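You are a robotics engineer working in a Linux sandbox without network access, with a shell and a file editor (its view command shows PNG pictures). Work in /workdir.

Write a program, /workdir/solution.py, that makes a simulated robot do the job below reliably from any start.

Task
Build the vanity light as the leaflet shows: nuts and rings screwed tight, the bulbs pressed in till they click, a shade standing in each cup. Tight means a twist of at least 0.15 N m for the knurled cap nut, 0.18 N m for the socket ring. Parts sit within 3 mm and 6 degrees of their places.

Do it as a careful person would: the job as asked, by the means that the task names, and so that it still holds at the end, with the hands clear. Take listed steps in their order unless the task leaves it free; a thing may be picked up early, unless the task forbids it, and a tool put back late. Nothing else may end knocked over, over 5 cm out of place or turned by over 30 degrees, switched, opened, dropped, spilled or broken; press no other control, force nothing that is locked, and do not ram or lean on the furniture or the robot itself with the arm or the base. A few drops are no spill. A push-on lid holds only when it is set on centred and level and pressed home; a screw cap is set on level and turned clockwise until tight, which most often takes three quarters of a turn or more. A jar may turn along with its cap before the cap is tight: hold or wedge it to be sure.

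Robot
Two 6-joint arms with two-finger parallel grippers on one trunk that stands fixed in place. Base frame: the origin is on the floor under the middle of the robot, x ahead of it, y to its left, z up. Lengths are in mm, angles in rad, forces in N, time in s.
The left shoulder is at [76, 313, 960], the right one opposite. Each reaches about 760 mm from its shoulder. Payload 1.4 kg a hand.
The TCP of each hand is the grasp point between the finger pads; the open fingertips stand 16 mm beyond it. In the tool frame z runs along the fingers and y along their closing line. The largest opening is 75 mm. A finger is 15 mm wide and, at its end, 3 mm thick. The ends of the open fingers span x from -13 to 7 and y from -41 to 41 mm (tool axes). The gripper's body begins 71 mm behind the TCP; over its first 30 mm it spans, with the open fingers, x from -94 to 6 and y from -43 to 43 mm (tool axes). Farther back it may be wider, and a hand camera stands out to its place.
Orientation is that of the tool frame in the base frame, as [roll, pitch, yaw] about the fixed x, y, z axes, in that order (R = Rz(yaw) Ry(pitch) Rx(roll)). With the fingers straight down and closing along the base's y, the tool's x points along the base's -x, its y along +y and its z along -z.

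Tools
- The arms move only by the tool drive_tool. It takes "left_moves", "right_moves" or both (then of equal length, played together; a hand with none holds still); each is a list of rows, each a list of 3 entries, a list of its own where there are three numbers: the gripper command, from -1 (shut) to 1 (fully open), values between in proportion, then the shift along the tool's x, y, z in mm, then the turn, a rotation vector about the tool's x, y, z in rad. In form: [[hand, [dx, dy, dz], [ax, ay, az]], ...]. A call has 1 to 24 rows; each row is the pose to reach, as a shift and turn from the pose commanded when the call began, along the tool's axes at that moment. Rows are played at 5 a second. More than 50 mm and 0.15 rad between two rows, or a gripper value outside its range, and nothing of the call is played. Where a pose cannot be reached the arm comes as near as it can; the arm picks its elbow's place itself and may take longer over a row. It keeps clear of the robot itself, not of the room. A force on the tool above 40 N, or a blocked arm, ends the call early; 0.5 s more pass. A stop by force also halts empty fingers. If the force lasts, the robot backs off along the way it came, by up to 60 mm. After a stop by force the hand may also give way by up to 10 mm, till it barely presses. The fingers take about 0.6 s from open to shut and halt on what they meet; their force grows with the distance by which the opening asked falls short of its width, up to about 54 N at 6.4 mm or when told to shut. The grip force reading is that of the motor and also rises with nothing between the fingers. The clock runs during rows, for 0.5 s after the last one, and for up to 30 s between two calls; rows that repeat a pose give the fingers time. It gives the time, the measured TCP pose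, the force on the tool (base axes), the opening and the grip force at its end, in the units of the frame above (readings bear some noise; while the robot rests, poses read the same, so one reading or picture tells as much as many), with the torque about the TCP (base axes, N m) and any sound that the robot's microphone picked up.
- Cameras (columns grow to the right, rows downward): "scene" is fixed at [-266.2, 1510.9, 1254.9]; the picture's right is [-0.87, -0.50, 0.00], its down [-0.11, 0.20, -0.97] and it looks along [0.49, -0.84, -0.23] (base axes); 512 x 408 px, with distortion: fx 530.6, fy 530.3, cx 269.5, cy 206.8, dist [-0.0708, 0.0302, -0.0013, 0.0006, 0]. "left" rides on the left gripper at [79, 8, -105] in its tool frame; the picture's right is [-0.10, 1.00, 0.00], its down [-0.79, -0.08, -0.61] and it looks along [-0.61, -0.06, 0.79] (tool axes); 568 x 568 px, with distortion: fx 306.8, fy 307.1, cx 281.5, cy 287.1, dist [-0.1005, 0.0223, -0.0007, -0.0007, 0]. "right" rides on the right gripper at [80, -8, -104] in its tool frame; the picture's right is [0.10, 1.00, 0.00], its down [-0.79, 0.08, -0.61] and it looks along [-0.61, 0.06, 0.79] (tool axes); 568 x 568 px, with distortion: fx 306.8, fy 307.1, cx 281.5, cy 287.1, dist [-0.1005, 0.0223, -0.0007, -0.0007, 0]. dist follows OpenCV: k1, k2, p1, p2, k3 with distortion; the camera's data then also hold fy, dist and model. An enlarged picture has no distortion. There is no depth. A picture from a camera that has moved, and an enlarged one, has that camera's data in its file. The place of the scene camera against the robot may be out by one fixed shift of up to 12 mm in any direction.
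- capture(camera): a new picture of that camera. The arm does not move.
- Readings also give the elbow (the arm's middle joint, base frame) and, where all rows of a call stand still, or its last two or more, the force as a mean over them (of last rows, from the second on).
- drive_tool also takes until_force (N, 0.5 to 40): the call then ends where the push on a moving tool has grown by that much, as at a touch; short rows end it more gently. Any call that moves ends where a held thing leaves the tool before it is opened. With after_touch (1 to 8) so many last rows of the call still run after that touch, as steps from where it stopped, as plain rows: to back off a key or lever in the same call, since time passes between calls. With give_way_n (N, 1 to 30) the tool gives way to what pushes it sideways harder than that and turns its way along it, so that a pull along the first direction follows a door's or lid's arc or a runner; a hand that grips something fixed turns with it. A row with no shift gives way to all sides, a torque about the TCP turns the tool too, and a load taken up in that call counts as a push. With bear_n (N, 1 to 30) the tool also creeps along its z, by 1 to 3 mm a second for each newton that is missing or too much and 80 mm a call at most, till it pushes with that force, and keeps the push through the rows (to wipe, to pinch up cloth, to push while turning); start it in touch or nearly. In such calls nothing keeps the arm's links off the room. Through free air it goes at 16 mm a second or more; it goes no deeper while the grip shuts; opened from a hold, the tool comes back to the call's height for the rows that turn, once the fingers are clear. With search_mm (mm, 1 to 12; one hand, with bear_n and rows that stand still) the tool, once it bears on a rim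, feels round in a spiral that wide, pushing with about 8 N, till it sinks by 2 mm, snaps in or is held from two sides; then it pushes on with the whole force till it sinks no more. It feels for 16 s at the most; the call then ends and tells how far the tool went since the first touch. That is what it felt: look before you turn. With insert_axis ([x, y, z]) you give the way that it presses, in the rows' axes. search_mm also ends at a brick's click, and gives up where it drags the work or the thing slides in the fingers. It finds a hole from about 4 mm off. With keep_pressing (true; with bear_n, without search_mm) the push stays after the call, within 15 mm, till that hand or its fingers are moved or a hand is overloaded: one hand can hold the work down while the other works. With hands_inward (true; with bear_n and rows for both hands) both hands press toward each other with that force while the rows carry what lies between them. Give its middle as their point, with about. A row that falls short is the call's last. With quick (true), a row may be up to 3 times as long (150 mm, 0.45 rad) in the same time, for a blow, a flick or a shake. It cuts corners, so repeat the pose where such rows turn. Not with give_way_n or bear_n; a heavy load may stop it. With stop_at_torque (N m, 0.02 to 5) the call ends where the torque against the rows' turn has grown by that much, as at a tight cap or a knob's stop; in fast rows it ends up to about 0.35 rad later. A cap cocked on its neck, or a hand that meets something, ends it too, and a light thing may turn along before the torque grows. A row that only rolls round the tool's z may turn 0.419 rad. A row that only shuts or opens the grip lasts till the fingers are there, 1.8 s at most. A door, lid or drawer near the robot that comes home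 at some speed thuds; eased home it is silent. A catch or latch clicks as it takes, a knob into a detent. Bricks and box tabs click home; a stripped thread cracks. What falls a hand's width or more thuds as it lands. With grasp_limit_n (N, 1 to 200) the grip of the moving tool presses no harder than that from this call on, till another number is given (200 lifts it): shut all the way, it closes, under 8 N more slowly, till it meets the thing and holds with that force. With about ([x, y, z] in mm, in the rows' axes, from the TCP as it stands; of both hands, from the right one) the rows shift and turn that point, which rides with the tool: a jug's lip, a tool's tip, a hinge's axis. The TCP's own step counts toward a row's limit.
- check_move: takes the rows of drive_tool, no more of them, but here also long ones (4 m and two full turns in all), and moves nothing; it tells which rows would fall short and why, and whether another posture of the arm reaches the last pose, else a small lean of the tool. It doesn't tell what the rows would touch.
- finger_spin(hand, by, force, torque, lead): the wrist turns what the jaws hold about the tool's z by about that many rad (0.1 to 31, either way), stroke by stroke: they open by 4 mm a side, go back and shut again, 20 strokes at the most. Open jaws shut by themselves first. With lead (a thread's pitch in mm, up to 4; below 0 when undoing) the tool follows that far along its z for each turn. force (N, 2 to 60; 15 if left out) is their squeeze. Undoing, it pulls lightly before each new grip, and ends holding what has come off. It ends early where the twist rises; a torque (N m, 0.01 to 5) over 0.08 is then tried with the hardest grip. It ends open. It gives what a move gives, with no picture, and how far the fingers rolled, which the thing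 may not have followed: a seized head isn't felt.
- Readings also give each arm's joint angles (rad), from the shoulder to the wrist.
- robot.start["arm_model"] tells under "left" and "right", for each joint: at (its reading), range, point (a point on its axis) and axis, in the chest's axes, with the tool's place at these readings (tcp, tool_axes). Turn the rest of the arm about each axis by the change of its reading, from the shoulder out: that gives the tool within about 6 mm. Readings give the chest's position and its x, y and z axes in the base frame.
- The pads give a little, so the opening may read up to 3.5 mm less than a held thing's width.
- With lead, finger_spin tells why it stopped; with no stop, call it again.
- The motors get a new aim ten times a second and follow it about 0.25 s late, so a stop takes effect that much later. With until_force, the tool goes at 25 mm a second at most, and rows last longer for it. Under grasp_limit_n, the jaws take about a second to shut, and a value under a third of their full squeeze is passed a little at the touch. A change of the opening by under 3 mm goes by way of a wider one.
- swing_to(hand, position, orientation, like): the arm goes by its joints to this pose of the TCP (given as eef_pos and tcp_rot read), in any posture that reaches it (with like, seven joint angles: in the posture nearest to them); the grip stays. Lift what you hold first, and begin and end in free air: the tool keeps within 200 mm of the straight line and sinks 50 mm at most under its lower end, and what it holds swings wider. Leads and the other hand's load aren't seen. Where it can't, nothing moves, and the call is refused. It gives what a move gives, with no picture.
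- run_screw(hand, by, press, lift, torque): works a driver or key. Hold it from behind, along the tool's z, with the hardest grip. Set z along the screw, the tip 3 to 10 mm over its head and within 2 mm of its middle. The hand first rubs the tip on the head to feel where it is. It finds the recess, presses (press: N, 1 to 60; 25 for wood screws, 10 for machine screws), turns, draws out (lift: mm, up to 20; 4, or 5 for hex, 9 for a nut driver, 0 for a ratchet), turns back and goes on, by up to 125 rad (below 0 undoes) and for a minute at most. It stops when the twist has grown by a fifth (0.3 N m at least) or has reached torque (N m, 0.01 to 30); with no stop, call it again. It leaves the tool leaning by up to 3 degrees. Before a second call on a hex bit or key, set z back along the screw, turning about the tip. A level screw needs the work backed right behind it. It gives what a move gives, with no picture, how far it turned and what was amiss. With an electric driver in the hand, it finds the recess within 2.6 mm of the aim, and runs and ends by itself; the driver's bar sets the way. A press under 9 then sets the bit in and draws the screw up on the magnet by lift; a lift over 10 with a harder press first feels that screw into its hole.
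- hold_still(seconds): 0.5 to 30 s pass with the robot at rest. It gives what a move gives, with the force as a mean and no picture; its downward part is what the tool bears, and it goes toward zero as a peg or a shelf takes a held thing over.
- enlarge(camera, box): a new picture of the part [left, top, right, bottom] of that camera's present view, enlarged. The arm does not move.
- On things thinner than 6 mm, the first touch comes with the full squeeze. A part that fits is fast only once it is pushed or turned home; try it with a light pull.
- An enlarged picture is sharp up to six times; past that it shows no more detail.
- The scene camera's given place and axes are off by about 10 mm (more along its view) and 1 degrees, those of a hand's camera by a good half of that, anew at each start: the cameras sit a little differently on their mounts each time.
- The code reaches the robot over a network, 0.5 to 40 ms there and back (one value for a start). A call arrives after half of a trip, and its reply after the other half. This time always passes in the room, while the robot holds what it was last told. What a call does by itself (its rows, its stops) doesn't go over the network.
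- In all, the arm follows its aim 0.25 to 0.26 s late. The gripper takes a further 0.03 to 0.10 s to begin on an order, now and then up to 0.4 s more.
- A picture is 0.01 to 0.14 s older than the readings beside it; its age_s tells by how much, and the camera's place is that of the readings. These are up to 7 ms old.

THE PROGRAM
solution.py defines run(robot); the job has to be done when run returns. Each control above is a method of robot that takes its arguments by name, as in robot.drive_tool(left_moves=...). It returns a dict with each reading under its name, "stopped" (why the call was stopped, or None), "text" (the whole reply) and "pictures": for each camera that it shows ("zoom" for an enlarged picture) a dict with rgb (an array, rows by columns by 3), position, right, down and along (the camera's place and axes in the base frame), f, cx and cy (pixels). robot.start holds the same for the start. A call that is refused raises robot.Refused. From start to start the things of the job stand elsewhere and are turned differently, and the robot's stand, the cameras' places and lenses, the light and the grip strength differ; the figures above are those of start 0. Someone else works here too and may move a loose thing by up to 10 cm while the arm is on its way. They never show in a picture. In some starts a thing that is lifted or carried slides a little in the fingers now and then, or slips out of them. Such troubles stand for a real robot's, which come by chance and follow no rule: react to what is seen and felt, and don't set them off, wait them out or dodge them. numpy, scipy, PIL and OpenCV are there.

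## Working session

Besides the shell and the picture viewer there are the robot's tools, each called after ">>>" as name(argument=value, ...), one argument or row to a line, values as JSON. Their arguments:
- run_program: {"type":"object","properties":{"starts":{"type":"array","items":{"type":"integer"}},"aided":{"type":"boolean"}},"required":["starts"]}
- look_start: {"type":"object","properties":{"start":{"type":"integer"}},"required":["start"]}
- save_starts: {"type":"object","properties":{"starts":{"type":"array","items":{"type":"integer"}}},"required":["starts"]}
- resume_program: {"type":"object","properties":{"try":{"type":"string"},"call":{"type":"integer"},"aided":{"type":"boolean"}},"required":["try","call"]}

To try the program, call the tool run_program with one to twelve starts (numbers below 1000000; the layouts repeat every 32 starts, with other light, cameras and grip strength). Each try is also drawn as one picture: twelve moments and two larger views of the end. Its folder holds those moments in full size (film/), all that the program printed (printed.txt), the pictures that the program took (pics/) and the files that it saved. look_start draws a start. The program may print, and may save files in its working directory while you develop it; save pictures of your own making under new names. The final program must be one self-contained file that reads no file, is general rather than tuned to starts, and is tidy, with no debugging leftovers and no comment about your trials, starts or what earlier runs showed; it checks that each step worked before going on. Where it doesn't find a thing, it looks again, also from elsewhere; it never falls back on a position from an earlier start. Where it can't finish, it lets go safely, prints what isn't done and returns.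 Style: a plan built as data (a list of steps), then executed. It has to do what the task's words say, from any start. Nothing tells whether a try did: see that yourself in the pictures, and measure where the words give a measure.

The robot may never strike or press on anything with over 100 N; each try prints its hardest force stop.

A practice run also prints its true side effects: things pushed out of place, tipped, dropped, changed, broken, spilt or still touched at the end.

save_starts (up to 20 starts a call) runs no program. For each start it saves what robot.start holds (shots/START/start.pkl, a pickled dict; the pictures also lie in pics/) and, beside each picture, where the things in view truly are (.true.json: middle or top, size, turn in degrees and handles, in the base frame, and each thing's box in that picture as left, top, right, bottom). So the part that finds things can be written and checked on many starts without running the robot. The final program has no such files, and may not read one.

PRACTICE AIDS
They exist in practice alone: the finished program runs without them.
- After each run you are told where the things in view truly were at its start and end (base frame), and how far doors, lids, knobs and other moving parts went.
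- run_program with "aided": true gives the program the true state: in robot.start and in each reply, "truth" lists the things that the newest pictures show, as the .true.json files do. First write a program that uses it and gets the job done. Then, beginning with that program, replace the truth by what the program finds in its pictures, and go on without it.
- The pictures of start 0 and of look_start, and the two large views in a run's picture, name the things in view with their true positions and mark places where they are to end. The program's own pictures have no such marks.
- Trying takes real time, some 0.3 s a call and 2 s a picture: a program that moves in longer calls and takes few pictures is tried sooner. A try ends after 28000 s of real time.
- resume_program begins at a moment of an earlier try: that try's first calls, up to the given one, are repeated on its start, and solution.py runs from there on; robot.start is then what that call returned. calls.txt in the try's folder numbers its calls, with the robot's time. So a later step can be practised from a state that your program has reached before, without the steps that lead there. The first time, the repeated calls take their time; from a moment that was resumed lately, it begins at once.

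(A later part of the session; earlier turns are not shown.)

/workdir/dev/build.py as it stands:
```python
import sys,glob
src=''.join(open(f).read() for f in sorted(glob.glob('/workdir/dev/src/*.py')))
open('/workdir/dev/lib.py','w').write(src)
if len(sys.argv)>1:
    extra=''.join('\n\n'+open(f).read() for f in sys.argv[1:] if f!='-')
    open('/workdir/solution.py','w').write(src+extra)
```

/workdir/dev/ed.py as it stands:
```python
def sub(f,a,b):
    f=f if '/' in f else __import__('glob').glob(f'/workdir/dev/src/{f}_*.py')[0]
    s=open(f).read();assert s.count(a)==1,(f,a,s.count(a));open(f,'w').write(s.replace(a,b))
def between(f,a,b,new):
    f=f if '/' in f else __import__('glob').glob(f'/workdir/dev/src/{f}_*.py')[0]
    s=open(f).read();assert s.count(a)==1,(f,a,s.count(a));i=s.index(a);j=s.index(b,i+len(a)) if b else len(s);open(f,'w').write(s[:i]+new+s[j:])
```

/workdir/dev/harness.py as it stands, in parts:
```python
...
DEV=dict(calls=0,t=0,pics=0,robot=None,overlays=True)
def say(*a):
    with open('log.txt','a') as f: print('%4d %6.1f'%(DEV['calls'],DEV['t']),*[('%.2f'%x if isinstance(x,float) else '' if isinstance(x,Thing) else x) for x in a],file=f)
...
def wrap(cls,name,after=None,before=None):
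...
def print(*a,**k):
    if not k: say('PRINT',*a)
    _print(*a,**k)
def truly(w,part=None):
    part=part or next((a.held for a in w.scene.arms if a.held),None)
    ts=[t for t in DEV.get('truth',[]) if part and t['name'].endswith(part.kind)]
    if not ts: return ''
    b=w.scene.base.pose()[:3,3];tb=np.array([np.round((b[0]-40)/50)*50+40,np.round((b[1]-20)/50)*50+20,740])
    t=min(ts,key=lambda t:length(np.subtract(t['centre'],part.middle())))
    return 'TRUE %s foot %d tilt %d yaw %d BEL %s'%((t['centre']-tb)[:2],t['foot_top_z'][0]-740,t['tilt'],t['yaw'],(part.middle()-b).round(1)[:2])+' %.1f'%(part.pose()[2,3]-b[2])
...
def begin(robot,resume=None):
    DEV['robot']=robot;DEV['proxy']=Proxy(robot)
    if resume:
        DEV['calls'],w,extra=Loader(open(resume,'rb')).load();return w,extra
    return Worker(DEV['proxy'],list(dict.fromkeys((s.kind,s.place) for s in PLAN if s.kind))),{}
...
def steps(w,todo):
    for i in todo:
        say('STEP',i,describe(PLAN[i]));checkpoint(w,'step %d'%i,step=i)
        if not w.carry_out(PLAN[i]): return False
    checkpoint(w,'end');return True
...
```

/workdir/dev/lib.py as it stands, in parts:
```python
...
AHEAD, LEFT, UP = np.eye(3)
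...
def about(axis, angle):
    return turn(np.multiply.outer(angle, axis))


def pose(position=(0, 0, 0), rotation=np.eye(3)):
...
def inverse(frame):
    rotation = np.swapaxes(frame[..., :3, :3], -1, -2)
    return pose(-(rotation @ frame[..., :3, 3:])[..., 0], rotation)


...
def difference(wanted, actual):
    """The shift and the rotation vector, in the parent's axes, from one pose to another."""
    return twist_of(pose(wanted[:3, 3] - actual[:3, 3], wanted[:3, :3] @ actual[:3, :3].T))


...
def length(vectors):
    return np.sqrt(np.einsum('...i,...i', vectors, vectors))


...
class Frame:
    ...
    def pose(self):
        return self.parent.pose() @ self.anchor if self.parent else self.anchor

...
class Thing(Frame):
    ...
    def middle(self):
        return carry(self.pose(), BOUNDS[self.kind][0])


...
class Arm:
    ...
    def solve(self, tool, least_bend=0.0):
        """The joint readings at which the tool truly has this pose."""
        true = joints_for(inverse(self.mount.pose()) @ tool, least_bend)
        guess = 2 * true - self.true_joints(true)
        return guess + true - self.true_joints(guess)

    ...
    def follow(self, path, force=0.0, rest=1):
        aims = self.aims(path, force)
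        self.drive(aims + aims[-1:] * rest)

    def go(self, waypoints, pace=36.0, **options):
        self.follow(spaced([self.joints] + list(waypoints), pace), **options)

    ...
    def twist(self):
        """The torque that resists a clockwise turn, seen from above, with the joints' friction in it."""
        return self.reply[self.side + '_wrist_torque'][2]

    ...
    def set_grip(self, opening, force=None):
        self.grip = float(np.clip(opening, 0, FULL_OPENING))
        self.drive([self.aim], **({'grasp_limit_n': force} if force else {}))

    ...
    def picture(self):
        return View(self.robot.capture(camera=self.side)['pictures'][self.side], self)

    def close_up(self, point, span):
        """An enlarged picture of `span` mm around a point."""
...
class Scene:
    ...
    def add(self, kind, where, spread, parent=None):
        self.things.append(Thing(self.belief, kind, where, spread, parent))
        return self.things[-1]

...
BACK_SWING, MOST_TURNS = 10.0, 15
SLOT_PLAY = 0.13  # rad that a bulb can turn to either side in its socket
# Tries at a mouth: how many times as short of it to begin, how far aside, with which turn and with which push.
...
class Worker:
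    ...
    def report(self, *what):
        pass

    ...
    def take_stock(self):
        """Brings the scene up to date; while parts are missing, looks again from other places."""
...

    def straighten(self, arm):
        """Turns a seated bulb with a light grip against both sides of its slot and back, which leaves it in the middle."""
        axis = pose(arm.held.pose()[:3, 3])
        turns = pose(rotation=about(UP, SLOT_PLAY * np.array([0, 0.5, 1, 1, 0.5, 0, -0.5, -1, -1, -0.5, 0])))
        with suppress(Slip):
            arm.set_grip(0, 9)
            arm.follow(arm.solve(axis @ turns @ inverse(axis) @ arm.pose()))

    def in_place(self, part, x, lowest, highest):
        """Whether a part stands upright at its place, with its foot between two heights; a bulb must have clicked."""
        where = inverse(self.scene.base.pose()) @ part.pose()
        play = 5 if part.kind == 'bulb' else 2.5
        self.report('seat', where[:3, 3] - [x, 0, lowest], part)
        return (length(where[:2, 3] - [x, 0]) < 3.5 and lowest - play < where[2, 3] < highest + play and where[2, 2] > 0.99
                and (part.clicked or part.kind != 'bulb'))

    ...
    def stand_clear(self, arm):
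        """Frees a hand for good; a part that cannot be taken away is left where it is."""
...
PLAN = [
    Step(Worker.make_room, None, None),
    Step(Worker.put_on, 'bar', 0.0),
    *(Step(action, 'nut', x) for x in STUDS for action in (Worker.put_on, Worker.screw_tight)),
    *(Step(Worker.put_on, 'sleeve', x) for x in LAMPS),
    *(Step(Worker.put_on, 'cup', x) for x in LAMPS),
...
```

>>> run_program(
  starts=[1,2,4,7],
  aided=true,
)

```text
start 1: the program ran to its end; ended at 260 s after 135 calls; force stops 0; side effects: none; picture: runs/030_start1/film.png
truly, at the start (base frame, mm): cover bar middle [272.0, 16.0, 744.0], turned -90.0 degrees; stem sleeve middle [303.0, 248.0, 750.0], turned -79.0 degrees; shade cup middle [349.0, 80.0, 748.0], turned 5.0 degrees; opal shade middle [266.0, -196.0, 782.0], turned -173.0 degrees; stem sleeve middle [354.0, 321.0, 750.0], turned 68.0 degrees; shade cup middle [432.0, 359.0, 748.0], turned 128.0 degrees; opal shade middle [471.0, -213.0, 782.0], turned -65.0 degrees; stem sleeve middle [512.0, 359.0, 750.0], turned 170.0 degrees; shade cup middle [621.0, 361.0, 748.0], turned 26.0 degrees; opal shade middle [708.0, -204.0, 782.0], turned -106.0 degrees; knurled cap nut middle [362.0, 203.0, 749.0], turned 1.0 degrees; knurled cap nut middle [346.0, -48.0, 749.0], turned -6.0 degrees; socket ring middle [433.0, 41.0, 753.0], turned -122.0 degrees; capsule bulb middle [237.0, 226.0, 766.0], turned 110.0 degrees; socket ring middle [411.0, -35.0, 753.0], turned 119.0 degrees; capsule bulb middle [247.0, 287.0, 766.0], turned -65.0 degrees
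truly, at the end (base frame, mm): cover bar middle [272.0, 16.0, 744.0], turned -90.0 degrees; stem sleeve middle [303.0, 248.0, 750.0], turned -79.0 degrees; shade cup middle [349.0, 80.0, 748.0], turned 5.0 degrees; opal shade middle [266.0, -196.0, 782.0], turned -173.0 degrees; stem sleeve middle [354.0, 321.0, 750.0], turned 68.0 degrees; shade cup middle [432.0, 359.0, 748.0], turned 128.0 degrees; opal shade middle [471.0, -213.0, 782.0], turned -65.0 degrees; stem sleeve middle [512.0, 359.0, 750.0], turned 170.0 degrees; shade cup middle [621.0, 361.0, 748.0], turned 26.0 degrees; opal shade middle [708.0, -204.0, 782.0], turned -106.0 degrees; knurled cap nut middle [362.0, 203.0, 749.0], turned 1.0 degrees; knurled cap nut middle [346.0, -48.0, 749.0], turned -6.0 degrees; socket ring middle [433.0, 41.0, 753.0], turned -122.0 degrees; capsule bulb middle [490.0, -40.0, 848.0], turned 90.0 degrees; socket ring middle [411.0, -35.0, 753.0], turned 119.0 degrees; capsule bulb middle [490.0, 70.0, 848.0], turned -84.0 degrees
END True 260.5 cpu 63

start 2: the program ran to its end; ended at 246 s after 132 calls; force stops 0; side effects: none; picture: runs/030_start2/film.png
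truly, at the start (base frame, mm): cover bar middle [311.0, -72.0, 744.0], turned -90.0 degrees; stem sleeve middle [464.0, 122.0, 750.0], turned -61.0 degrees; shade cup middle [336.0, 181.0, 748.0], turned -73.0 degrees; opal shade middle [354.0, -361.0, 782.0], turned 110.0 degrees; stem sleeve middle [423.0, 180.0, 750.0], turned 51.0 degrees; shade cup middle [490.0, 229.0, 748.0], turned 176.0 degrees; opal shade middle [405.0, -282.0, 782.0], turned 171.0 degrees; stem sleeve middle [397.0, -34.0, 750.0], turned -32.0 degrees; shade cup middle [557.0, 145.0, 748.0], turned -96.0 degrees; opal shade middle [692.0, -353.0, 782.0], turned 151.0 degrees; knurled cap nut middle [379.0, 59.0, 749.0], turned 126.0 degrees; knurled cap nut middle [510.0, -293.0, 749.0], turned 124.0 degrees; socket ring middle [455.0, -187.0, 753.0], turned 102.0 degrees; capsule bulb middle [344.0, -298.0, 766.0], turned -115.0 degrees; socket ring middle [390.0, -199.0, 753.0], turned -172.0 degrees; capsule bulb middle [297.0, -300.0, 766.0], turned -137.0 degrees
truly, at the end (base frame, mm): cover bar middle [311.0, -72.0, 744.0], turned -90.0 degrees; stem sleeve middle [464.0, 122.0, 750.0], turned -61.0 degrees; shade cup middle [336.0, 181.0, 748.0], turned -73.0 degrees; opal shade middle [354.0, -361.0, 782.0], turned 110.0 degrees; stem sleeve middle [423.0, 180.0, 750.0], turned 51.0 degrees; shade cup middle [490.0, 229.0, 748.0], turned 176.0 degrees; opal shade middle [405.0, -282.0, 782.0], turned 171.0 degrees; stem sleeve middle [397.0, -34.0, 750.0], turned -32.0 degrees; shade cup middle [557.0, 145.0, 748.0], turned -96.0 degrees; opal shade middle [692.0, -353.0, 782.0], turned 151.0 degrees; knurled cap nut middle [379.0, 59.0, 749.0], turned 126.0 degrees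; knurled cap nut middle [510.0, -293.0, 749.0], turned 124.0 degrees; socket ring middle [455.0, -187.0, 753.0], turned 102.0 degrees; capsule bulb middle [540.0, 30.0, 848.0], turned -92.0 degrees; socket ring middle [390.0, -199.0, 753.0], turned -172.0 degrees; capsule bulb middle [540.0, -80.0, 848.0], turned -83.0 degrees
END True 245.9 cpu 52

start 4: the program ran to its end; ended at 252 s after 134 calls; force stops 0; side effects: none; picture: runs/030_start4/film.png
truly, at the start (base frame, mm): cover bar middle [328.0, -80.0, 744.0], turned -90.0 degrees; stem sleeve middle [399.0, 144.0, 750.0], turned -128.0 degrees; shade cup middle [321.0, 211.0, 748.0], turned -86.0 degrees; opal shade middle [421.0, -349.0, 782.0], turned 131.0 degrees; stem sleeve middle [412.0, 45.0, 750.0], turned 160.0 degrees; shade cup middle [455.0, 210.0, 748.0], turned -91.0 degrees; opal shade middle [501.0, -326.0, 782.0], turned -1.0 degrees; stem sleeve middle [342.0, 139.0, 750.0], turned -11.0 degrees; shade cup middle [561.0, 164.0, 748.0], turned -91.0 degrees; opal shade middle [697.0, -382.0, 782.0], turned 169.0 degrees; knurled cap nut middle [628.0, 177.0, 749.0], turned 168.0 degrees; knurled cap nut middle [347.0, -315.0, 749.0], turned 80.0 degrees; socket ring middle [437.0, -199.0, 753.0], turned -118.0 degrees; capsule bulb middle [561.0, -294.0, 766.0], turned 16.0 degrees; socket ring middle [340.0, -379.0, 753.0], turned -149.0 degrees; capsule bulb middle [410.0, -253.0, 766.0], turned 179.0 degrees
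truly, at the end (base frame, mm): cover bar middle [328.0, -80.0, 744.0], turned -90.0 degrees; stem sleeve middle [399.0, 144.0, 750.0], turned -128.0 degrees; shade cup middle [321.0, 211.0, 748.0], turned -86.0 degrees; opal shade middle [421.0, -349.0, 782.0], turned 131.0 degrees; stem sleeve middle [412.0, 45.0, 750.0], turned 160.0 degrees; shade cup middle [455.0, 210.0, 748.0], turned -91.0 degrees; opal shade middle [501.0, -326.0, 782.0], turned -1.0 degrees; stem sleeve middle [342.0, 139.0, 750.0], turned -11.0 degrees; shade cup middle [561.0, 164.0, 748.0], turned -91.0 degrees; opal shade middle [697.0, -382.0, 782.0], turned 169.0 degrees; knurled cap nut middle [628.0, 177.0, 749.0], turned 168.0 degrees; knurled cap nut middle [347.0, -315.0, 749.0], turned 80.0 degrees; socket ring middle [437.0, -199.0, 753.0], turned -118.0 degrees; capsule bulb middle [540.0, -190.0, 848.0], turned 92.0 degrees; socket ring middle [340.0, -379.0, 753.0], turned -149.0 degrees; capsule bulb middle [540.0, -80.0, 848.0], turned -86.0 degrees
END True 251.6 cpu 53

start 7: the program ran to its end; ended at 232 s after 132 calls; force stops 0; side effects: none; picture: runs/030_start7/film.png
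truly, at the start (base frame, mm): cover bar middle [362.0, -94.0, 744.0], turned -91.0 degrees; stem sleeve middle [488.0, 120.0, 750.0], turned 16.0 degrees; shade cup middle [483.0, 199.0, 748.0], turned -75.0 degrees; opal shade middle [437.0, -401.0, 782.0], turned -23.0 degrees; stem sleeve middle [538.0, -11.0, 750.0], turned 102.0 degrees; shade cup middle [585.0, 182.0, 748.0], turned 116.0 degrees; opal shade middle [539.0, -348.0, 782.0], turned -103.0 degrees; stem sleeve middle [429.0, -103.0, 750.0], turned -87.0 degrees; shade cup middle [752.0, 201.0, 748.0], turned 22.0 degrees; opal shade middle [452.0, -250.0, 782.0], turned -102.0 degrees; knurled cap nut middle [437.0, 64.0, 749.0], turned -51.0 degrees; knurled cap nut middle [428.0, -312.0, 749.0], turned -113.0 degrees; socket ring middle [433.0, -41.0, 753.0], turned -102.0 degrees; capsule bulb middle [549.0, -166.0, 766.0], turned -112.0 degrees; socket ring middle [352.0, -341.0, 753.0], turned -35.0 degrees; capsule bulb middle [530.0, -102.0, 766.0], turned -112.0 degrees
truly, at the end (base frame, mm): cover bar middle [362.0, -94.0, 744.0], turned -91.0 degrees; stem sleeve middle [488.0, 120.0, 750.0], turned 16.0 degrees; shade cup middle [483.0, 199.0, 748.0], turned -75.0 degrees; opal shade middle [437.0, -401.0, 782.0], turned -23.0 degrees; stem sleeve middle [538.0, -11.0, 750.0], turned 102.0 degrees; shade cup middle [585.0, 182.0, 748.0], turned 116.0 degrees; opal shade middle [539.0, -348.0, 782.0], turned -103.0 degrees; stem sleeve middle [429.0, -103.0, 750.0], turned -87.0 degrees; shade cup middle [752.0, 201.0, 748.0], turned 22.0 degrees; opal shade middle [452.0, -250.0, 782.0], turned -102.0 degrees; knurled cap nut middle [437.0, 64.0, 749.0], turned -51.0 degrees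; knurled cap nut middle [428.0, -312.0, 749.0], turned -113.0 degrees; socket ring middle [433.0, -41.0, 753.0], turned -102.0 degrees; capsule bulb middle [590.0, -190.0, 848.0], turned -90.0 degrees; socket ring middle [352.0, -341.0, 753.0], turned -35.0 degrees; capsule bulb middle [590.0, -80.0, 848.0], turned -86.0 degrees
END True 231.5 cpu 51
```

```bash
cd /workdir; for s in 1 2 4 7; do echo == $s; grep -aE "SPIN|dragged|entered|home|PEEK|seat \[|STEP|TEXT|PRINT" runs/030_start$s/log.txt | grep -av "joints allow a turn[^|]*$" | sed 's/\[ */[/g; s/  */ /g' | awk '/STEP/{printf "\n"} /TEXT|PRINT/{printf "<%s> ",substr($0,20,50)} /SPIN/{printf "S(%s %s>%s) ",$4,$6,$8} /dragged/{printf "d "} /entered|home|PEEK|seat/{for(i=1;i<=NF;i++) if($i=="yaw") printf "%s:%s ",$4,$(i+1)}' | cut -c1-330; echo; done; grep -a -A6 straighten runs/030_start2/log.txt | head -20 | cut -c1-220
```

```text
== 1

seat:-65 seat:-65 seat:110 S(free 47>-0) S(held -0>-0) S(held -0>-0) d entered:-91 <e_tool None heard: snap> home:-86 before:-86 after:-84 seat:-84 
seat:110 seat:110 S(163.36 >) S(166.02 >) S(90.70 >) d entered:-84 <e_tool None heard: snap> home:-84 before:-84 after:-84 seat:-84 
seat:110 S(free -1>-1) S(held -1>-1) S(held -0>0) d entered:89 <ve_tool None heard: snap> home:89 before:89 after:90 seat:90 <D True 260.50 cpu 63> 

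== 2

seat:-137 seat:-115 seat:-115 S(free 2>2) S(held 1>1) S(held 1>1) d entered:-89 <e_tool None heard: snap> home:-83 before:-83 after:-83 seat:-83 
seat:-83 seat:-115 S(free 1>2) S(held 1>1) S(held 1>1) d entered:-92 <e_tool None heard: snap> home:-95 before:-95 after:-92 seat:-92 
seat:-92 S(151.82 >) S(145.57 >) S(90.66 >) d entered:-83 <ve_tool None heard: snap> home:-83 before:-83 after:-83 seat:-83 <D True 245.90 cpu 52> 

== 4

seat:16 seat:179 seat:179 S(free 5>2) S(held 2>1) S(held 0>-0) d entered:-90 <e_tool None heard: snap> home:-86 before:-86 after:-86 seat:-86 
seat:-86 seat:-86 S(57.37 >) S(63.05 >) S(90.31 >) d entered:-86 <e_tool None heard: snap> home:-86 before:-86 after:-86 seat:-86 
seat:16 S(free 40>40) S(held 39>39) S(held 39>1) d entered:89 <ve_tool None heard: snap> home:90 before:90 after:92 seat:92 <D True 251.60 cpu 53> 

== 7

seat:-112 seat:-112 seat:-112 S(free 3>2) S(held 2>1) S(held -0>-1) d entered:-90 <e_tool None heard: snap> home:-86 before:-86 after:-86 seat:-86 
seat:-112 seat:-112 S(69.36 >) S(66.50 >) S(89.58 >) d entered:-86 <e_tool None heard: snap> home:-86 before:-86 after:-86 seat:-86 
seat:-112 S(free -41>-0) S(held 1>1) S(held 1>-0) d entered:-91 <ve_tool None heard: snap> home:-90 before:-90 after:-90 seat:-90 <D True 231.50 cpu 51> 

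  64  133.2 straighten left
  65  134.6   grip l (0, 9) 14.90 13.20
  66  137.7   mv l 11 at [538. -85. 860.] asked [-0. -0. -0. -0. -0.  0.] err [ 2.  0. -8.  3. -5. -6.] [ 1.5 -0.6  2.6] lag [ -6. -29. -12.   8.  17.  17.] F [4.8, -3.6, -2.6] w 14.90
  67  137.7   PEEK after TRUE [ 0.  0.] foot 81 tilt 0 yaw -83 BEL [ 0.1 -2.1] 82.8
  67  137.7 let_go left  22.400000000
  69  140.4   mv l 3 at [540. -84. 883.] asked [  1. -31. -38.  68.  -1.  -0.] err [ 2.  1. -4.  0. -1. -0.] [ 1.4  0.3  1. ] lag [  2. -28. -15.  15. -10.   0.] F [-0.3, 0.4, -2.3] w 31.10
  69  140.4 check_seat left bulb(543,-86,821) 0.0 81.0 81.0
--
  93  180.3 straighten left
  94  181.6   grip l (0, 9) 15.10 12.80
  95  184.8   mv l 11 at [ 538.   28.  859.] asked [ 0. -0. -0. -0.  0. -0.] err [  1.  -2.   1.  -9. -12.  -4.] [ 0.5 -1.9  2.2] lag [ -5. -27.  11. -10.  23.  15.] F [6.4, -4.0, -1.3] w 15.20
  96  184.8   PEEK after TRUE [   0.  110.] foot 81 tilt 0 yaw -92 BEL [   0.9  108.1] 82.1
  96  184.8 let_go left  22.400000000
  98  187.5   mv l 3 at [ 540.   29.  884.] asked [  1. -42. -31.  73.  -0.  -0.] err [ 3. -3. -6.  4. -0.  0.] [ 1.8  0.7  3.3] lag [  2. -24. -13.  11.   0.  -0.] F [-0.2, 0.3, -2.7] w 30.90
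  98  187.5 check_seat left bulb(544,23,820) -110.0 81.0 81.0
--
 123  234.2 straighten right
 124  235.5   grip r (0, 9) 15.40 13.50
 125  238.4   mv r 11 at [ 540. -192.  864.] asked [ 0.  0.  0.  0. -0. -0.] err [-2. -0. -6.  3. -5. -8.] [ 1.6 -0.9  1.9] lag [ -3. -28.  18. -19.  15.  19.] F [5.7, 3.5, 0.7] w 15.50
 126  238.4   PEEK after TRUE [ 0.  0.] foot 81 tilt 0 yaw -83 BEL [   0.6 -111.2] 82.3
```

```bash
cd /workdir/dev; ls ../runs/030_start2/cp; cat > x11.py <<'E'
ATTEMPTS=3
def peek(w,arm,tag):
    arm.close_up(arm.held.middle(),100);say('  PEEK',tag,truly(w),'twist',arm.twist(),arm.reply[arm.side+'_finger_force'],'hand',np.degrees(difference(arm.pose(),DEV['T0'])[5]))
def straighten(w,arm):
    axis = pose(arm.held.pose()[:3, 3]);T=DEV['T0']=arm.pose()
    for force,angles in((9,(0,5,10,15,20,25,15,5,-5,-10,-15,-20,-25,-20,-15)),(28,(-10,0,10,20,10,0,-10,-20,-10))):
      arm.set_grip(0, force)
      for a in angles:
        try: arm.go([arm.solve(axis @ pose(rotation=about(UP,np.radians(a))) @ inverse(axis) @ T)],15)
        except Slip: say('slip')
        peek(w,arm,a)
Worker.straighten=straighten
@guarded
def run(robot):
    w,_=begin(robot,'/workdir/runs/030_start2/cp/39.pkl')
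    steps(w,[18])
E
python3 build.py harness.py x11.py
```

```text
100.pkl
130.pkl
40.pkl
71.pkl
```

```bash
cd /workdir/dev; sed -i 's/39.pkl/40.pkl/' x11.py; python3 build.py harness.py x11.py
```

```text
(no output)
```

>>> resume_program(
  try="030_start2",
  call=40,
  aided=true,
)

```text
start 2: the program ran to its end; ended at 159 s after 78 calls; force stops 0; side effects: none; picture: runs/031_start2/film.png
truly, at the start (base frame, mm): cover bar middle [311.0, -72.0, 744.0], turned -90.0 degrees; stem sleeve middle [464.0, 122.0, 750.0], turned -61.0 degrees; shade cup middle [336.0, 181.0, 748.0], turned -73.0 degrees; opal shade middle [354.0, -361.0, 782.0], turned 110.0 degrees; stem sleeve middle [423.0, 180.0, 750.0], turned 51.0 degrees; shade cup middle [490.0, 229.0, 748.0], turned 176.0 degrees; opal shade middle [405.0, -282.0, 782.0], turned 171.0 degrees; stem sleeve middle [397.0, -34.0, 750.0], turned -32.0 degrees; shade cup middle [557.0, 145.0, 748.0], turned -96.0 degrees; opal shade middle [692.0, -353.0, 782.0], turned 151.0 degrees; knurled cap nut middle [379.0, 59.0, 749.0], turned 126.0 degrees; knurled cap nut middle [510.0, -293.0, 749.0], turned 124.0 degrees; socket ring middle [455.0, -187.0, 753.0], turned 102.0 degrees; capsule bulb middle [344.0, -298.0, 766.0], turned -115.0 degrees; socket ring middle [390.0, -199.0, 753.0], turned -172.0 degrees; capsule bulb middle [297.0, -300.0, 766.0], turned -137.0 degrees
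truly, at the end (base frame, mm): cover bar middle [311.0, -72.0, 744.0], turned -90.0 degrees; stem sleeve middle [464.0, 122.0, 750.0], turned -61.0 degrees; shade cup middle [336.0, 181.0, 748.0], turned -73.0 degrees; opal shade middle [354.0, -361.0, 782.0], turned 110.0 degrees; stem sleeve middle [423.0, 180.0, 750.0], turned 51.0 degrees; shade cup middle [490.0, 229.0, 748.0], turned 176.0 degrees; opal shade middle [405.0, -282.0, 782.0], turned 171.0 degrees; stem sleeve middle [397.0, -34.0, 750.0], turned -32.0 degrees; shade cup middle [557.0, 145.0, 748.0], turned -96.0 degrees; opal shade middle [692.0, -353.0, 782.0], turned 151.0 degrees; knurled cap nut middle [379.0, 59.0, 749.0], turned 126.0 degrees; knurled cap nut middle [510.0, -293.0, 749.0], turned 124.0 degrees; socket ring middle [455.0, -187.0, 753.0], turned 102.0 degrees; capsule bulb middle [344.0, -298.0, 766.0], turned -115.0 degrees; socket ring middle [390.0, -199.0, 753.0], turned -172.0 degrees; capsule bulb middle [540.0, -80.0, 848.0], turned -94.0 degrees
```

```bash
cd /workdir; grep -aE "PEEK|TEXT|slip|Error|entered|home" runs/031_start2/log.txt | grep -av "joints allow a turn[^|]*$" | sed 's/\[ */[/g; s/  */ /g; s/TRUE.*tilt/tilt/; s/BEL.*twist/twist/' | cut -c1-150
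```

```text
 63 109.7 >> entered [-0.96 0.78 -8.65 0.09 0.65 -0.35] [0.75 -0.66 -0.02] tilt 1 yaw -89 BEL [-0.6 0.8] 82.7
 63 109.7 press_home left 
 64 112.8 TEXT drive_tool None heard: snap
 64 112.8 >> home 4 [-0.27 1.54 -1.36] [-0.4, 0.8, 8.0] tilt 0 yaw -88 BEL [-1.4 -0.4] 79.6
 67 115.4 PEEK 0 tilt 0 yaw -88 twist -0.02 13.50 hand 0.06
 69 116.7 PEEK 5 tilt 0 yaw -84 twist -0.09 13.60 hand 4.46
 71 118.8 PEEK 10 tilt 0 yaw -81 twist -0.16 12.20 hand 9.37
 73 120.4 PEEK 15 tilt 0 yaw -79 twist -0.20 12.10 hand 14.09
 75 122.0 PEEK 20 tilt 0 yaw -79 twist -0.22 13.10 hand 19.29
 77 123.7 PEEK 25 tilt 0 yaw -80 twist -0.21 12.00 hand 24.38
 79 125.5 PEEK 15 tilt 0 yaw -88 twist 0.11 12.80 hand 15.54
 81 127.5 PEEK 5 tilt 0 yaw -97 twist 0.14 12.60 hand 5.70
 83 129.5 PEEK -5 tilt 0 yaw -100 twist 0.19 12.10 hand -4.16
 85 131.0 PEEK -10 tilt 0 yaw -100 twist 0.13 12.50 hand -9.32
 87 132.6 PEEK -15 tilt 0 yaw -100 twist 0.16 11.10 hand -13.99
 89 134.2 PEEK -20 tilt 0 yaw -101 twist 0.21 11.90 hand -19.22
 91 135.8 PEEK -25 tilt 0 yaw -100 twist 0.21 12.20 hand -24.16
 93 137.1 PEEK -20 tilt 0 yaw -97 twist -0.07 11.50 hand -20.52
 95 138.7 PEEK -15 tilt 0 yaw -93 twist -0.07 11.30 hand -15.18
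 98 141.5 PEEK -10 tilt 0 yaw -88 twist -0.10 27.50 hand -10.44
 100 143.5 PEEK 0 tilt 0 yaw -79 twist -0.30 27.30 hand -0.85
 102 145.5 PEEK 10 tilt 0 yaw -78 twist -0.36 27.20 hand 8.68
 104 147.5 PEEK 20 tilt 0 yaw -77 twist -0.39 28.00 hand 18.37
 106 149.2 PEEK 10 tilt 0 yaw -85 twist 0.05 28.40 hand 10.28
 108 151.0 PEEK 0 tilt 0 yaw -95 twist 0.11 28.30 hand 0.28
 110 152.9 PEEK -10 tilt 0 yaw -102 twist 0.36 27.90 hand -8.71
 112 154.8 PEEK -20 tilt 0 yaw -102 twist 0.37 26.60 hand -18.49
 114 156.6 PEEK -10 tilt 0 yaw -94 twist -0.10 26.90 hand -10.38
```

```bash
cd /workdir/dev; cat > _e.py <<'E'
from ed import *
between('i','    def straighten(self, arm):','    def in_place(','''    def straighten(self, arm):
        """Turns a seated bulb, lightly held, against one side of its slot and then back to the middle."""
        axis = pose(arm.held.pose()[:3, 3])
        angles = SLOT_PLAY * np.add.outer([1, 0, -1, -1, -1, -0.5, 0], [0, 1, -1])
        tools = axis @ pose(rotation=about(UP, angles)) @ inverse(axis) @ arm.pose()
        costs = self.planner.costs(arm, tools, arm.opening)
        self.report('turns', costs)
        if np.isfinite(costs).any():
            with suppress(Slip):
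                arm.set_grip(0, 9)
                arm.follow(arm.solve(tools[:, costs.argmin()]))

''')
sub('i',"SLOT_PLAY = 0.13  # rad that a bulb can turn to either side in its socket","SLOT_PLAY = 0.22  # rad that a bulb can turn to either side in its socket, with the give of the pads")
E
python3 _e.py; cat > xfull.py <<'E'
ATTEMPTS=4
def peek(w,arm,tag):
    arm.close_up(arm.held.middle(),100);say('  PEEK',tag,truly(w))
wrap(Worker,'straighten',lambda r,m,w,arm:peek(w,arm,'after'))
_rep=Worker.report
def _r(s,*a):
    if a[0]=='tighten':
        arm=min(s.scene.arms,key=lambda x:abs(x.pose()[1,3]));arm.picture()
        ts=[t for t in DEV.get('truth',[]) if t['name'].endswith(('nut','ring'))]
        t=min(ts,key=lambda t:length(np.subtract(t['centre'],arm.pose()[:3,3]))) if ts else None
        if t and length(np.subtract(t['centre'],arm.pose()[:3,3]))<30: a=a+('yaw',t['yaw'],'hand',np.degrees(np.arctan2(arm.pose()[1,1],arm.pose()[0,1])))
    _rep(s,*a)
Worker.report=_r
@guarded
def run(robot):
    w,_=begin(robot)
    w.take_stock()
    ok=steps(w,range(len(PLAN)))
    for arm in w.scene.arms: w.stand_clear(arm)
    print('END',ok,DEV['t'],'cpu %.0f'%time.process_time())
E
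python3 build.py harness.py xfull.py; python3 -c "import lib"
```

```text
(no output)
```

>>> run_program(
  starts=[1,2,4,5,7,11,12,14],
  aided=true,
)

```text
start 1: the program ran to its end; ended at 2200 s after 1044 calls; force stops 0; side effects: none; picture: runs/032_start1/film.png
truly, at the start (base frame, mm): cover bar middle [272.0, 16.0, 744.0], turned -90.0 degrees; stem sleeve middle [303.0, 248.0, 750.0], turned -79.0 degrees; shade cup middle [349.0, 80.0, 748.0], turned 5.0 degrees; opal shade middle [266.0, -196.0, 782.0], turned -173.0 degrees; stem sleeve middle [354.0, 321.0, 750.0], turned 68.0 degrees; shade cup middle [432.0, 359.0, 748.0], turned 128.0 degrees; opal shade middle [471.0, -213.0, 782.0], turned -65.0 degrees; stem sleeve middle [512.0, 359.0, 750.0], turned 170.0 degrees; shade cup middle [621.0, 361.0, 748.0], turned 26.0 degrees; opal shade middle [708.0, -204.0, 782.0], turned -106.0 degrees; knurled cap nut middle [362.0, 203.0, 749.0], turned 1.0 degrees; knurled cap nut middle [346.0, -48.0, 749.0], turned -6.0 degrees; socket ring middle [433.0, 41.0, 753.0], turned -122.0 degrees; capsule bulb middle [237.0, 226.0, 766.0], turned 110.0 degrees; socket ring middle [411.0, -35.0, 753.0], turned 119.0 degrees; capsule bulb middle [247.0, 287.0, 766.0], turned -65.0 degrees
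truly, at the end (base frame, mm): cover bar middle [489.0, 71.0, 774.0], turned -90.0 degrees; stem sleeve middle [490.0, -40.0, 789.0], turned -120.0 degrees; shade cup middle [489.0, -41.0, 807.0], turned 4.0 degrees; opal shade middle [490.0, 71.0, 845.0], turned -112.0 degrees; stem sleeve middle [490.0, 180.0, 789.0], turned 63.0 degrees; shade cup middle [491.0, 180.0, 807.0], turned 98.0 degrees; opal shade middle [490.0, -40.0, 845.0], turned -46.0 degrees; stem sleeve middle [490.0, 70.0, 789.0], turned 132.0 degrees; shade cup middle [491.0, 70.0, 807.0], turned -15.0 degrees; opal shade middle [492.0, 180.0, 845.0], turned -66.0 degrees; knurled cap nut middle [490.0, 15.0, 788.0], turned -60.0 degrees; knurled cap nut middle [490.0, 125.0, 788.0], turned 20.0 degrees; capsule bulb middle [490.0, -40.0, 848.0], turned 87.0 degrees; capsule bulb middle [490.0, 70.0, 848.0], turned -94.0 degrees; socket ring middle [490.0, -40.0, 816.0], turned -61.0 degrees; capsule bulb middle [490.0, 180.0, 848.0], turned 89.0 degrees
put on the sleeve at -110 mm: the sleeve is not where it should be
put on the sleeve at -110 mm: the left hand lost its hold
put on the shade at +0 mm: the shade does not sit in its place
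put on the shade at +0 mm: the left hand lost its hold
END True 2200.5 cpu 371

start 2: the program ran to its end; ended at 2034 s after 926 calls; force stops 0; side effects: none; picture: runs/032_start2/film.png
truly, at the start (base frame, mm): cover bar middle [311.0, -72.0, 744.0], turned -90.0 degrees; stem sleeve middle [464.0, 122.0, 750.0], turned -61.0 degrees; shade cup middle [336.0, 181.0, 748.0], turned -73.0 degrees; opal shade middle [354.0, -361.0, 782.0], turned 110.0 degrees; stem sleeve middle [423.0, 180.0, 750.0], turned 51.0 degrees; shade cup middle [490.0, 229.0, 748.0], turned 176.0 degrees; opal shade middle [405.0, -282.0, 782.0], turned 171.0 degrees; stem sleeve middle [397.0, -34.0, 750.0], turned -32.0 degrees; shade cup middle [557.0, 145.0, 748.0], turned -96.0 degrees; opal shade middle [692.0, -353.0, 782.0], turned 151.0 degrees; knurled cap nut middle [379.0, 59.0, 749.0], turned 126.0 degrees; knurled cap nut middle [510.0, -293.0, 749.0], turned 124.0 degrees; socket ring middle [455.0, -187.0, 753.0], turned 102.0 degrees; capsule bulb middle [344.0, -298.0, 766.0], turned -115.0 degrees; socket ring middle [390.0, -199.0, 753.0], turned -172.0 degrees; capsule bulb middle [297.0, -300.0, 766.0], turned -137.0 degrees
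truly, at the end (base frame, mm): cover bar middle [540.0, -81.0, 774.0], turned -90.0 degrees; stem sleeve middle [540.0, -80.0, 789.0], turned -81.0 degrees; shade cup middle [539.0, -190.0, 807.0], turned -124.0 degrees; opal shade middle [539.0, -190.0, 845.0], turned -152.0 degrees; stem sleeve middle [539.0, 30.0, 789.0], turned 31.0 degrees; shade cup middle [541.0, 31.0, 807.0], turned 145.0 degrees; opal shade middle [541.0, -81.0, 845.0], turned -110.0 degrees; stem sleeve middle [540.0, -190.0, 789.0], turned -52.0 degrees; shade cup middle [540.0, -81.0, 807.0], turned -97.0 degrees; opal shade middle [542.0, 31.0, 845.0], turned 171.0 degrees; knurled cap nut middle [540.0, -25.0, 788.0], turned 72.0 degrees; knurled cap nut middle [540.0, -135.0, 788.0], turned 84.0 degrees; socket ring middle [540.0, -190.0, 816.0], turned 77.0 degrees; capsule bulb middle [540.0, -80.0, 848.0], turned -88.0 degrees; socket ring middle [540.0, 30.0, 816.0], turned -168.0 degrees; capsule bulb middle [540.0, 30.0, 848.0], turned -93.0 degrees
put on the nut at -55 mm: the nut is not where it should be
screw tight the ring at -110 mm: the ring does not sit in its place
screw tight the ring at -110 mm: the ring does not sit in its place
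END True 2033.8 cpu 115

start 4: the program ran to its end; ended at 1931 s after 898 calls; force stops 0; side effects: none; picture: runs/032_start4/film.png
truly, at the start (base frame, mm): cover bar middle [328.0, -80.0, 744.0], turned -90.0 degrees; stem sleeve middle [399.0, 144.0, 750.0], turned -128.0 degrees; shade cup middle [321.0, 211.0, 748.0], turned -86.0 degrees; opal shade middle [421.0, -349.0, 782.0], turned 131.0 degrees; stem sleeve middle [412.0, 45.0, 750.0], turned 160.0 degrees; shade cup middle [455.0, 210.0, 748.0], turned -91.0 degrees; opal shade middle [501.0, -326.0, 782.0], turned -1.0 degrees; stem sleeve middle [342.0, 139.0, 750.0], turned -11.0 degrees; shade cup middle [561.0, 164.0, 748.0], turned -91.0 degrees; opal shade middle [697.0, -382.0, 782.0], turned 169.0 degrees; knurled cap nut middle [628.0, 177.0, 749.0], turned 168.0 degrees; knurled cap nut middle [347.0, -315.0, 749.0], turned 80.0 degrees; socket ring middle [437.0, -199.0, 753.0], turned -118.0 degrees; capsule bulb middle [561.0, -294.0, 766.0], turned 16.0 degrees; socket ring middle [340.0, -379.0, 753.0], turned -149.0 degrees; capsule bulb middle [410.0, -253.0, 766.0], turned 179.0 degrees
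truly, at the end (base frame, mm): cover bar middle [540.0, -80.0, 774.0], turned -90.0 degrees; stem sleeve middle [540.0, 30.0, 789.0], turned -136.0 degrees; shade cup middle [539.0, -190.0, 807.0], turned -125.0 degrees; opal shade middle [541.0, -79.0, 845.0], turned 100.0 degrees; stem sleeve middle [540.0, -190.0, 789.0], turned 119.0 degrees; shade cup middle [539.0, 30.0, 807.0], turned -89.0 degrees; opal shade middle [540.0, -190.0, 845.0], turned 8.0 degrees; stem sleeve middle [540.0, -80.0, 789.0], turned -42.0 degrees; shade cup middle [540.0, -80.0, 807.0], turned -121.0 degrees; opal shade middle [538.0, 29.0, 845.0], turned -150.0 degrees; knurled cap nut middle [540.0, -25.0, 788.0], turned 147.0 degrees; knurled cap nut middle [540.0, -135.0, 788.0], turned 33.0 degrees; socket ring middle [540.0, 30.0, 816.0], turned -114.0 degrees; capsule bulb middle [540.0, -190.0, 848.0], turned 88.0 degrees; socket ring middle [540.0, -190.0, 816.0], turned 149.0 degrees; capsule bulb middle [540.0, -80.0, 848.0], turned -92.0 degrees
put on the nut at +55 mm: the shade is not where it should be
put on the cup at -110 mm: the left hand lost its hold
END True 1931.0 cpu 221

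start 5: the program ran to its end; ended at 2171 s after 957 calls; force stops 0; side effects: none; picture: runs/032_start5/film.png
truly, at the start (base frame, mm): cover bar middle [328.0, -30.0, 744.0], turned -90.0 degrees; stem sleeve middle [340.0, 243.0, 750.0], turned 60.0 degrees; shade cup middle [407.0, 77.0, 748.0], turned 93.0 degrees; opal shade middle [372.0, -275.0, 782.0], turned 19.0 degrees; stem sleeve middle [398.0, 3.0, 750.0], turned 137.0 degrees; shade cup middle [466.0, 178.0, 748.0], turned -87.0 degrees; opal shade middle [504.0, -279.0, 782.0], turned 21.0 degrees; stem sleeve middle [527.0, 251.0, 750.0], turned -5.0 degrees; shade cup middle [741.0, 267.0, 748.0], turned -19.0 degrees; opal shade middle [585.0, -287.0, 782.0], turned 158.0 degrees; knurled cap nut middle [404.0, 179.0, 749.0], turned -76.0 degrees; knurled cap nut middle [694.0, -311.0, 749.0], turned -24.0 degrees; socket ring middle [461.0, -186.0, 753.0], turned -155.0 degrees; capsule bulb middle [495.0, -133.0, 766.0], turned 144.0 degrees; socket ring middle [413.0, -124.0, 753.0], turned 53.0 degrees; capsule bulb middle [492.0, -43.0, 766.0], turned 60.0 degrees
truly, at the end (base frame, mm): cover bar middle [541.0, -31.0, 774.0], turned -90.0 degrees; stem sleeve middle [540.0, -30.0, 789.0], turned 30.0 degrees; shade cup middle [539.0, -30.0, 807.0], turned 53.0 degrees; opal shade middle [542.0, 79.0, 845.0], turned 55.0 degrees; stem sleeve middle [539.0, -140.0, 789.0], turned 117.0 degrees; shade cup middle [540.0, 80.0, 807.0], turned -97.0 degrees; opal shade middle [540.0, -140.0, 845.0], turned 32.0 degrees; stem sleeve middle [540.0, 80.0, 789.0], turned -26.0 degrees; shade cup middle [540.0, -140.0, 807.0], turned -24.0 degrees; opal shade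 middle [540.0, -30.0, 845.0], turned -172.0 degrees; knurled cap nut middle [540.0, -85.0, 788.0], turned -131.0 degrees; knurled cap nut middle [540.0, 25.0, 788.0], turned -50.0 degrees; capsule bulb middle [540.0, -140.0, 848.0], turned 87.0 degrees
put on the cup at +0 mm: the left hand lost its hold
put on the shade at -110 mm: the shade does not sit in its place
END True 2171.2 cpu 350

start 7: the program ran to its end; ended at 2002 s after 1092 calls; force stops 1, the hardest at 40 N; side effects: none; picture: runs/032_start7/film.png
truly, at the start (base frame, mm): cover bar middle [362.0, -94.0, 744.0], turned -91.0 degrees; stem sleeve middle [488.0, 120.0, 750.0], turned 16.0 degrees; shade cup middle [483.0, 199.0, 748.0], turned -75.0 degrees; opal shade middle [437.0, -401.0, 782.0], turned -23.0 degrees; stem sleeve middle [538.0, -11.0, 750.0], turned 102.0 degrees; shade cup middle [585.0, 182.0, 748.0], turned 116.0 degrees; opal shade middle [539.0, -348.0, 782.0], turned -103.0 degrees; stem sleeve middle [429.0, -103.0, 750.0], turned -87.0 degrees; shade cup middle [752.0, 201.0, 748.0], turned 22.0 degrees; opal shade middle [452.0, -250.0, 782.0], turned -102.0 degrees; knurled cap nut middle [437.0, 64.0, 749.0], turned -51.0 degrees; knurled cap nut middle [428.0, -312.0, 749.0], turned -113.0 degrees; socket ring middle [433.0, -41.0, 753.0], turned -102.0 degrees; capsule bulb middle [549.0, -166.0, 766.0], turned -112.0 degrees; socket ring middle [352.0, -341.0, 753.0], turned -35.0 degrees; capsule bulb middle [530.0, -102.0, 766.0], turned -112.0 degrees
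truly, at the end (base frame, mm): cover bar middle [589.0, -81.0, 774.0], turned -90.0 degrees; stem sleeve middle [591.0, -80.0, 789.0], turned -13.0 degrees; shade cup middle [589.0, -190.0, 807.0], turned -126.0 degrees; opal shade middle [437.0, -401.0, 782.0], turned -23.0 degrees; stem sleeve middle [590.0, -189.0, 789.0], turned 92.0 degrees; shade cup middle [589.0, 30.0, 807.0], turned 95.0 degrees; opal shade middle [539.0, -348.0, 782.0], turned -103.0 degrees; stem sleeve middle [590.0, 30.0, 789.0], turned -57.0 degrees; shade cup middle [589.0, -79.0, 807.0], turned 21.0 degrees; opal shade middle [452.0, -250.0, 782.0], turned -102.0 degrees; knurled cap nut middle [590.0, -25.0, 788.0], turned -101.0 degrees; knurled cap nut middle [590.0, -135.0, 788.0], turned 173.0 degrees; socket ring middle [590.0, -80.0, 816.0], turned -142.0 degrees; capsule bulb middle [549.0, -166.0, 766.0], turned -112.0 degrees; socket ring middle [352.0, -341.0, 753.0], turned -35.0 degrees; capsule bulb middle [530.0, -102.0, 766.0], turned -112.0 degrees
put on the bar at +0 mm: the right arm was stopped: stopped in row 7 (right hand): the force on the tool passed its limit at 40 N (the readings are from after the stop); the commanded pose is now the measured one
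screw tight the ring at -110 mm: the ring does not sit in its place
screw tight the ring at -110 mm: the right hand lost its hold
screw tight the ring at -110 mm: the ring does not sit in its place
screw tight the ring at -110 mm: the ring does not sit in its place
END False 2002.0 cpu 249

start 11: the program ran to its end; ended at 914 s after 410 calls; force stops 0; side effects: none; picture: runs/032_start11/film.png
truly, at the start (base frame, mm): cover bar middle [271.0, -105.0, 744.0], turned -90.0 degrees; stem sleeve middle [270.0, 152.0, 750.0], turned 11.0 degrees; shade cup middle [336.0, 152.0, 748.0], turned -93.0 degrees; opal shade middle [350.0, -259.0, 782.0], turned -70.0 degrees; shade cup middle [422.0, 136.0, 748.0], turned 117.0 degrees; opal shade middle [358.0, -364.0, 782.0], turned -127.0 degrees; stem sleeve middle [395.0, 54.0, 750.0], turned -72.0 degrees; shade cup middle [529.0, 180.0, 748.0], turned 32.0 degrees; opal shade middle [488.0, -373.0, 782.0], turned 53.0 degrees; knurled cap nut middle [433.0, -112.0, 749.0], turned 118.0 degrees; knurled cap nut middle [374.0, -428.0, 749.0], turned -93.0 degrees; socket ring middle [273.0, -399.0, 753.0], turned 45.0 degrees; capsule bulb middle [428.0, -198.0, 766.0], turned 103.0 degrees; socket ring middle [253.0, -324.0, 753.0], turned 85.0 degrees; capsule bulb middle [342.0, -116.0, 766.0], turned -30.0 degrees; socket ring middle [357.0, -10.0, 753.0], turned -133.0 degrees
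truly, at the end (base frame, mm): cover bar middle [489.0, -131.0, 774.0], turned -90.0 degrees; stem sleeve middle [270.0, 152.0, 750.0], turned 11.0 degrees; opal shade middle [350.0, -259.0, 782.0], turned -70.0 degrees; stem sleeve middle [659.0, 160.0, 750.0], turned 24.0 degrees; shade cup middle [422.0, 136.0, 748.0], turned 117.0 degrees; opal shade middle [358.0, -364.0, 782.0], turned -127.0 degrees; stem sleeve middle [328.0, 70.0, 750.0], turned -70.0 degrees; shade cup middle [529.0, 180.0, 748.0], turned 32.0 degrees; opal shade middle [488.0, -373.0, 782.0], turned 53.0 degrees; knurled cap nut middle [464.0, -100.0, 788.0], turned 110.0 degrees; knurled cap nut middle [490.0, -75.0, 788.0], turned 18.0 degrees; socket ring middle [273.0, -399.0, 753.0], turned 45.0 degrees; capsule bulb middle [428.0, -198.0, 766.0], turned 103.0 degrees; socket ring middle [253.0, -324.0, 753.0], turned 85.0 degrees; capsule bulb middle [342.0, -116.0, 766.0], turned -30.0 degrees; socket ring middle [357.0, -10.0, 753.0], turned -133.0 degrees
put on the nut at -55 mm: the right hand lost its hold
put on the nut at -55 mm: the nut is not where it should be
put on the nut at +55 mm: the nut cannot be brought to its place
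put on the nut at +55 mm: the nut cannot be brought to its place
put on the nut at +55 mm: the nut cannot be brought to its place
put on the nut at +55 mm: the nut cannot be brought to its place
END False 914.2 cpu 211

start 12: the program ran to its end; ended at 2755 s after 1144 calls; force stops 1, the hardest at 40 N; side effects: none; picture: runs/032_start12/film.png
truly, at the start (base frame, mm): cover bar middle [309.0, -40.0, 744.0], turned -89.0 degrees; stem sleeve middle [676.0, 221.0, 750.0], turned -105.0 degrees; shade cup middle [377.0, 246.0, 748.0], turned -51.0 degrees; opal shade middle [377.0, -289.0, 782.0], turned 173.0 degrees; stem sleeve middle [472.0, 82.0, 750.0], turned -23.0 degrees; shade cup middle [478.0, 236.0, 748.0], turned 114.0 degrees; opal shade middle [449.0, -164.0, 782.0], turned -9.0 degrees; stem sleeve middle [343.0, 164.0, 750.0], turned -76.0 degrees; shade cup middle [575.0, 248.0, 748.0], turned -98.0 degrees; opal shade middle [511.0, -298.0, 782.0], turned 178.0 degrees; knurled cap nut middle [475.0, 161.0, 749.0], turned -67.0 degrees; knurled cap nut middle [371.0, 55.0, 749.0], turned 69.0 degrees; socket ring middle [696.0, -296.0, 753.0], turned -134.0 degrees; capsule bulb middle [584.0, -16.0, 766.0], turned -170.0 degrees; socket ring middle [406.0, 113.0, 753.0], turned -117.0 degrees; capsule bulb middle [436.0, -243.0, 766.0], turned 160.0 degrees
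truly, at the end (base frame, mm): cover bar middle [540.0, -30.0, 774.0], turned -90.0 degrees; stem sleeve middle [540.0, -30.0, 789.0], turned -106.0 degrees; shade cup middle [539.0, -140.0, 807.0], turned -100.0 degrees; opal shade middle [541.0, -31.0, 845.0], turned -157.0 degrees; stem sleeve middle [540.0, 80.0, 789.0], turned -13.0 degrees; shade cup middle [540.0, 80.0, 807.0], turned 114.0 degrees; opal shade middle [540.0, 80.0, 845.0], turned 21.0 degrees; stem sleeve middle [540.0, -140.0, 789.0], turned -136.0 degrees; shade cup middle [539.0, -30.0, 807.0], turned -119.0 degrees; opal shade middle [540.0, -140.0, 845.0], turned -162.0 degrees; knurled cap nut middle [540.0, 25.0, 788.0], turned -52.0 degrees; knurled cap nut middle [540.0, -85.0, 788.0], turned 36.0 degrees; capsule bulb middle [540.0, 80.0, 848.0], turned -86.0 degrees; socket ring middle [540.0, -140.0, 816.0], turned -160.0 degrees; capsule bulb middle [540.0, -140.0, 848.0], turned -91.0 degrees
put on the bar at +0 mm: the bar is not where it should be
put on the nut at -55 mm: the left arm was stopped: stopped in row 23 (left hand): the force on the tool passed its limit at 40 N (the readings are from after the stop); the commanded pose is now the measured one
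screw tight the ring at +0 mm: the ring turns without getting tight
put on the shade at +0 mm: the shade does not sit in its place
END True 2754.8 cpu 452

start 14: the program ran to its end; ended at 409 s after 223 calls; force stops 0; side effects: none; picture: runs/032_start14/film.png
truly, at the start (base frame, mm): cover bar middle [424.0, -3.0, 744.0], turned -90.0 degrees; stem sleeve middle [566.0, 180.0, 750.0], turned 12.0 degrees; shade cup middle [414.0, 260.0, 748.0], turned 41.0 degrees; opal shade middle [544.0, -197.0, 782.0], turned -22.0 degrees; stem sleeve middle [492.0, -124.0, 750.0], turned -36.0 degrees; shade cup middle [633.0, 252.0, 748.0], turned 169.0 degrees; opal shade middle [770.0, -302.0, 782.0], turned 87.0 degrees; stem sleeve middle [496.0, 73.0, 750.0], turned -99.0 degrees; shade cup middle [741.0, 241.0, 748.0], turned 120.0 degrees; opal shade middle [635.0, -258.0, 782.0], turned -13.0 degrees; knurled cap nut middle [490.0, 293.0, 749.0], turned -106.0 degrees; knurled cap nut middle [480.0, -260.0, 749.0], turned -109.0 degrees; socket ring middle [571.0, -333.0, 753.0], turned 11.0 degrees; capsule bulb middle [497.0, -49.0, 766.0], turned 142.0 degrees; socket ring middle [537.0, -279.0, 753.0], turned -13.0 degrees; capsule bulb middle [444.0, -329.0, 766.0], turned 115.0 degrees
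truly, at the end (base frame, mm): cover bar middle [388.0, 43.0, 744.0], turned -91.0 degrees; stem sleeve middle [566.0, 180.0, 750.0], turned 12.0 degrees; shade cup middle [414.0, 260.0, 748.0], turned 41.0 degrees; opal shade middle [544.0, -197.0, 782.0], turned -22.0 degrees; stem sleeve middle [492.0, -124.0, 750.0], turned -36.0 degrees; shade cup middle [633.0, 252.0, 748.0], turned 169.0 degrees; opal shade middle [770.0, -302.0, 782.0], turned 87.0 degrees; stem sleeve middle [496.0, 73.0, 750.0], turned -99.0 degrees; shade cup middle [741.0, 241.0, 748.0], turned 120.0 degrees; opal shade middle [635.0, -258.0, 782.0], turned -13.0 degrees; knurled cap nut middle [490.0, 293.0, 749.0], turned -106.0 degrees; knurled cap nut middle [480.0, -260.0, 749.0], turned -109.0 degrees; socket ring middle [571.0, -333.0, 753.0], turned 11.0 degrees; capsule bulb middle [497.0, -49.0, 766.0], turned 142.0 degrees; socket ring middle [537.0, -279.0, 753.0], turned -13.0 degrees; capsule bulb middle [444.0, -329.0, 766.0], turned 115.0 degrees
put on the bar at +0 mm: the right hand lost its hold
put on the bar at +0 mm: the fingers missed the bar
put on the bar at +0 mm: the fingers missed the bar
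put on the bar at +0 mm: the fingers missed the bar
END False 409.4 cpu 68
```

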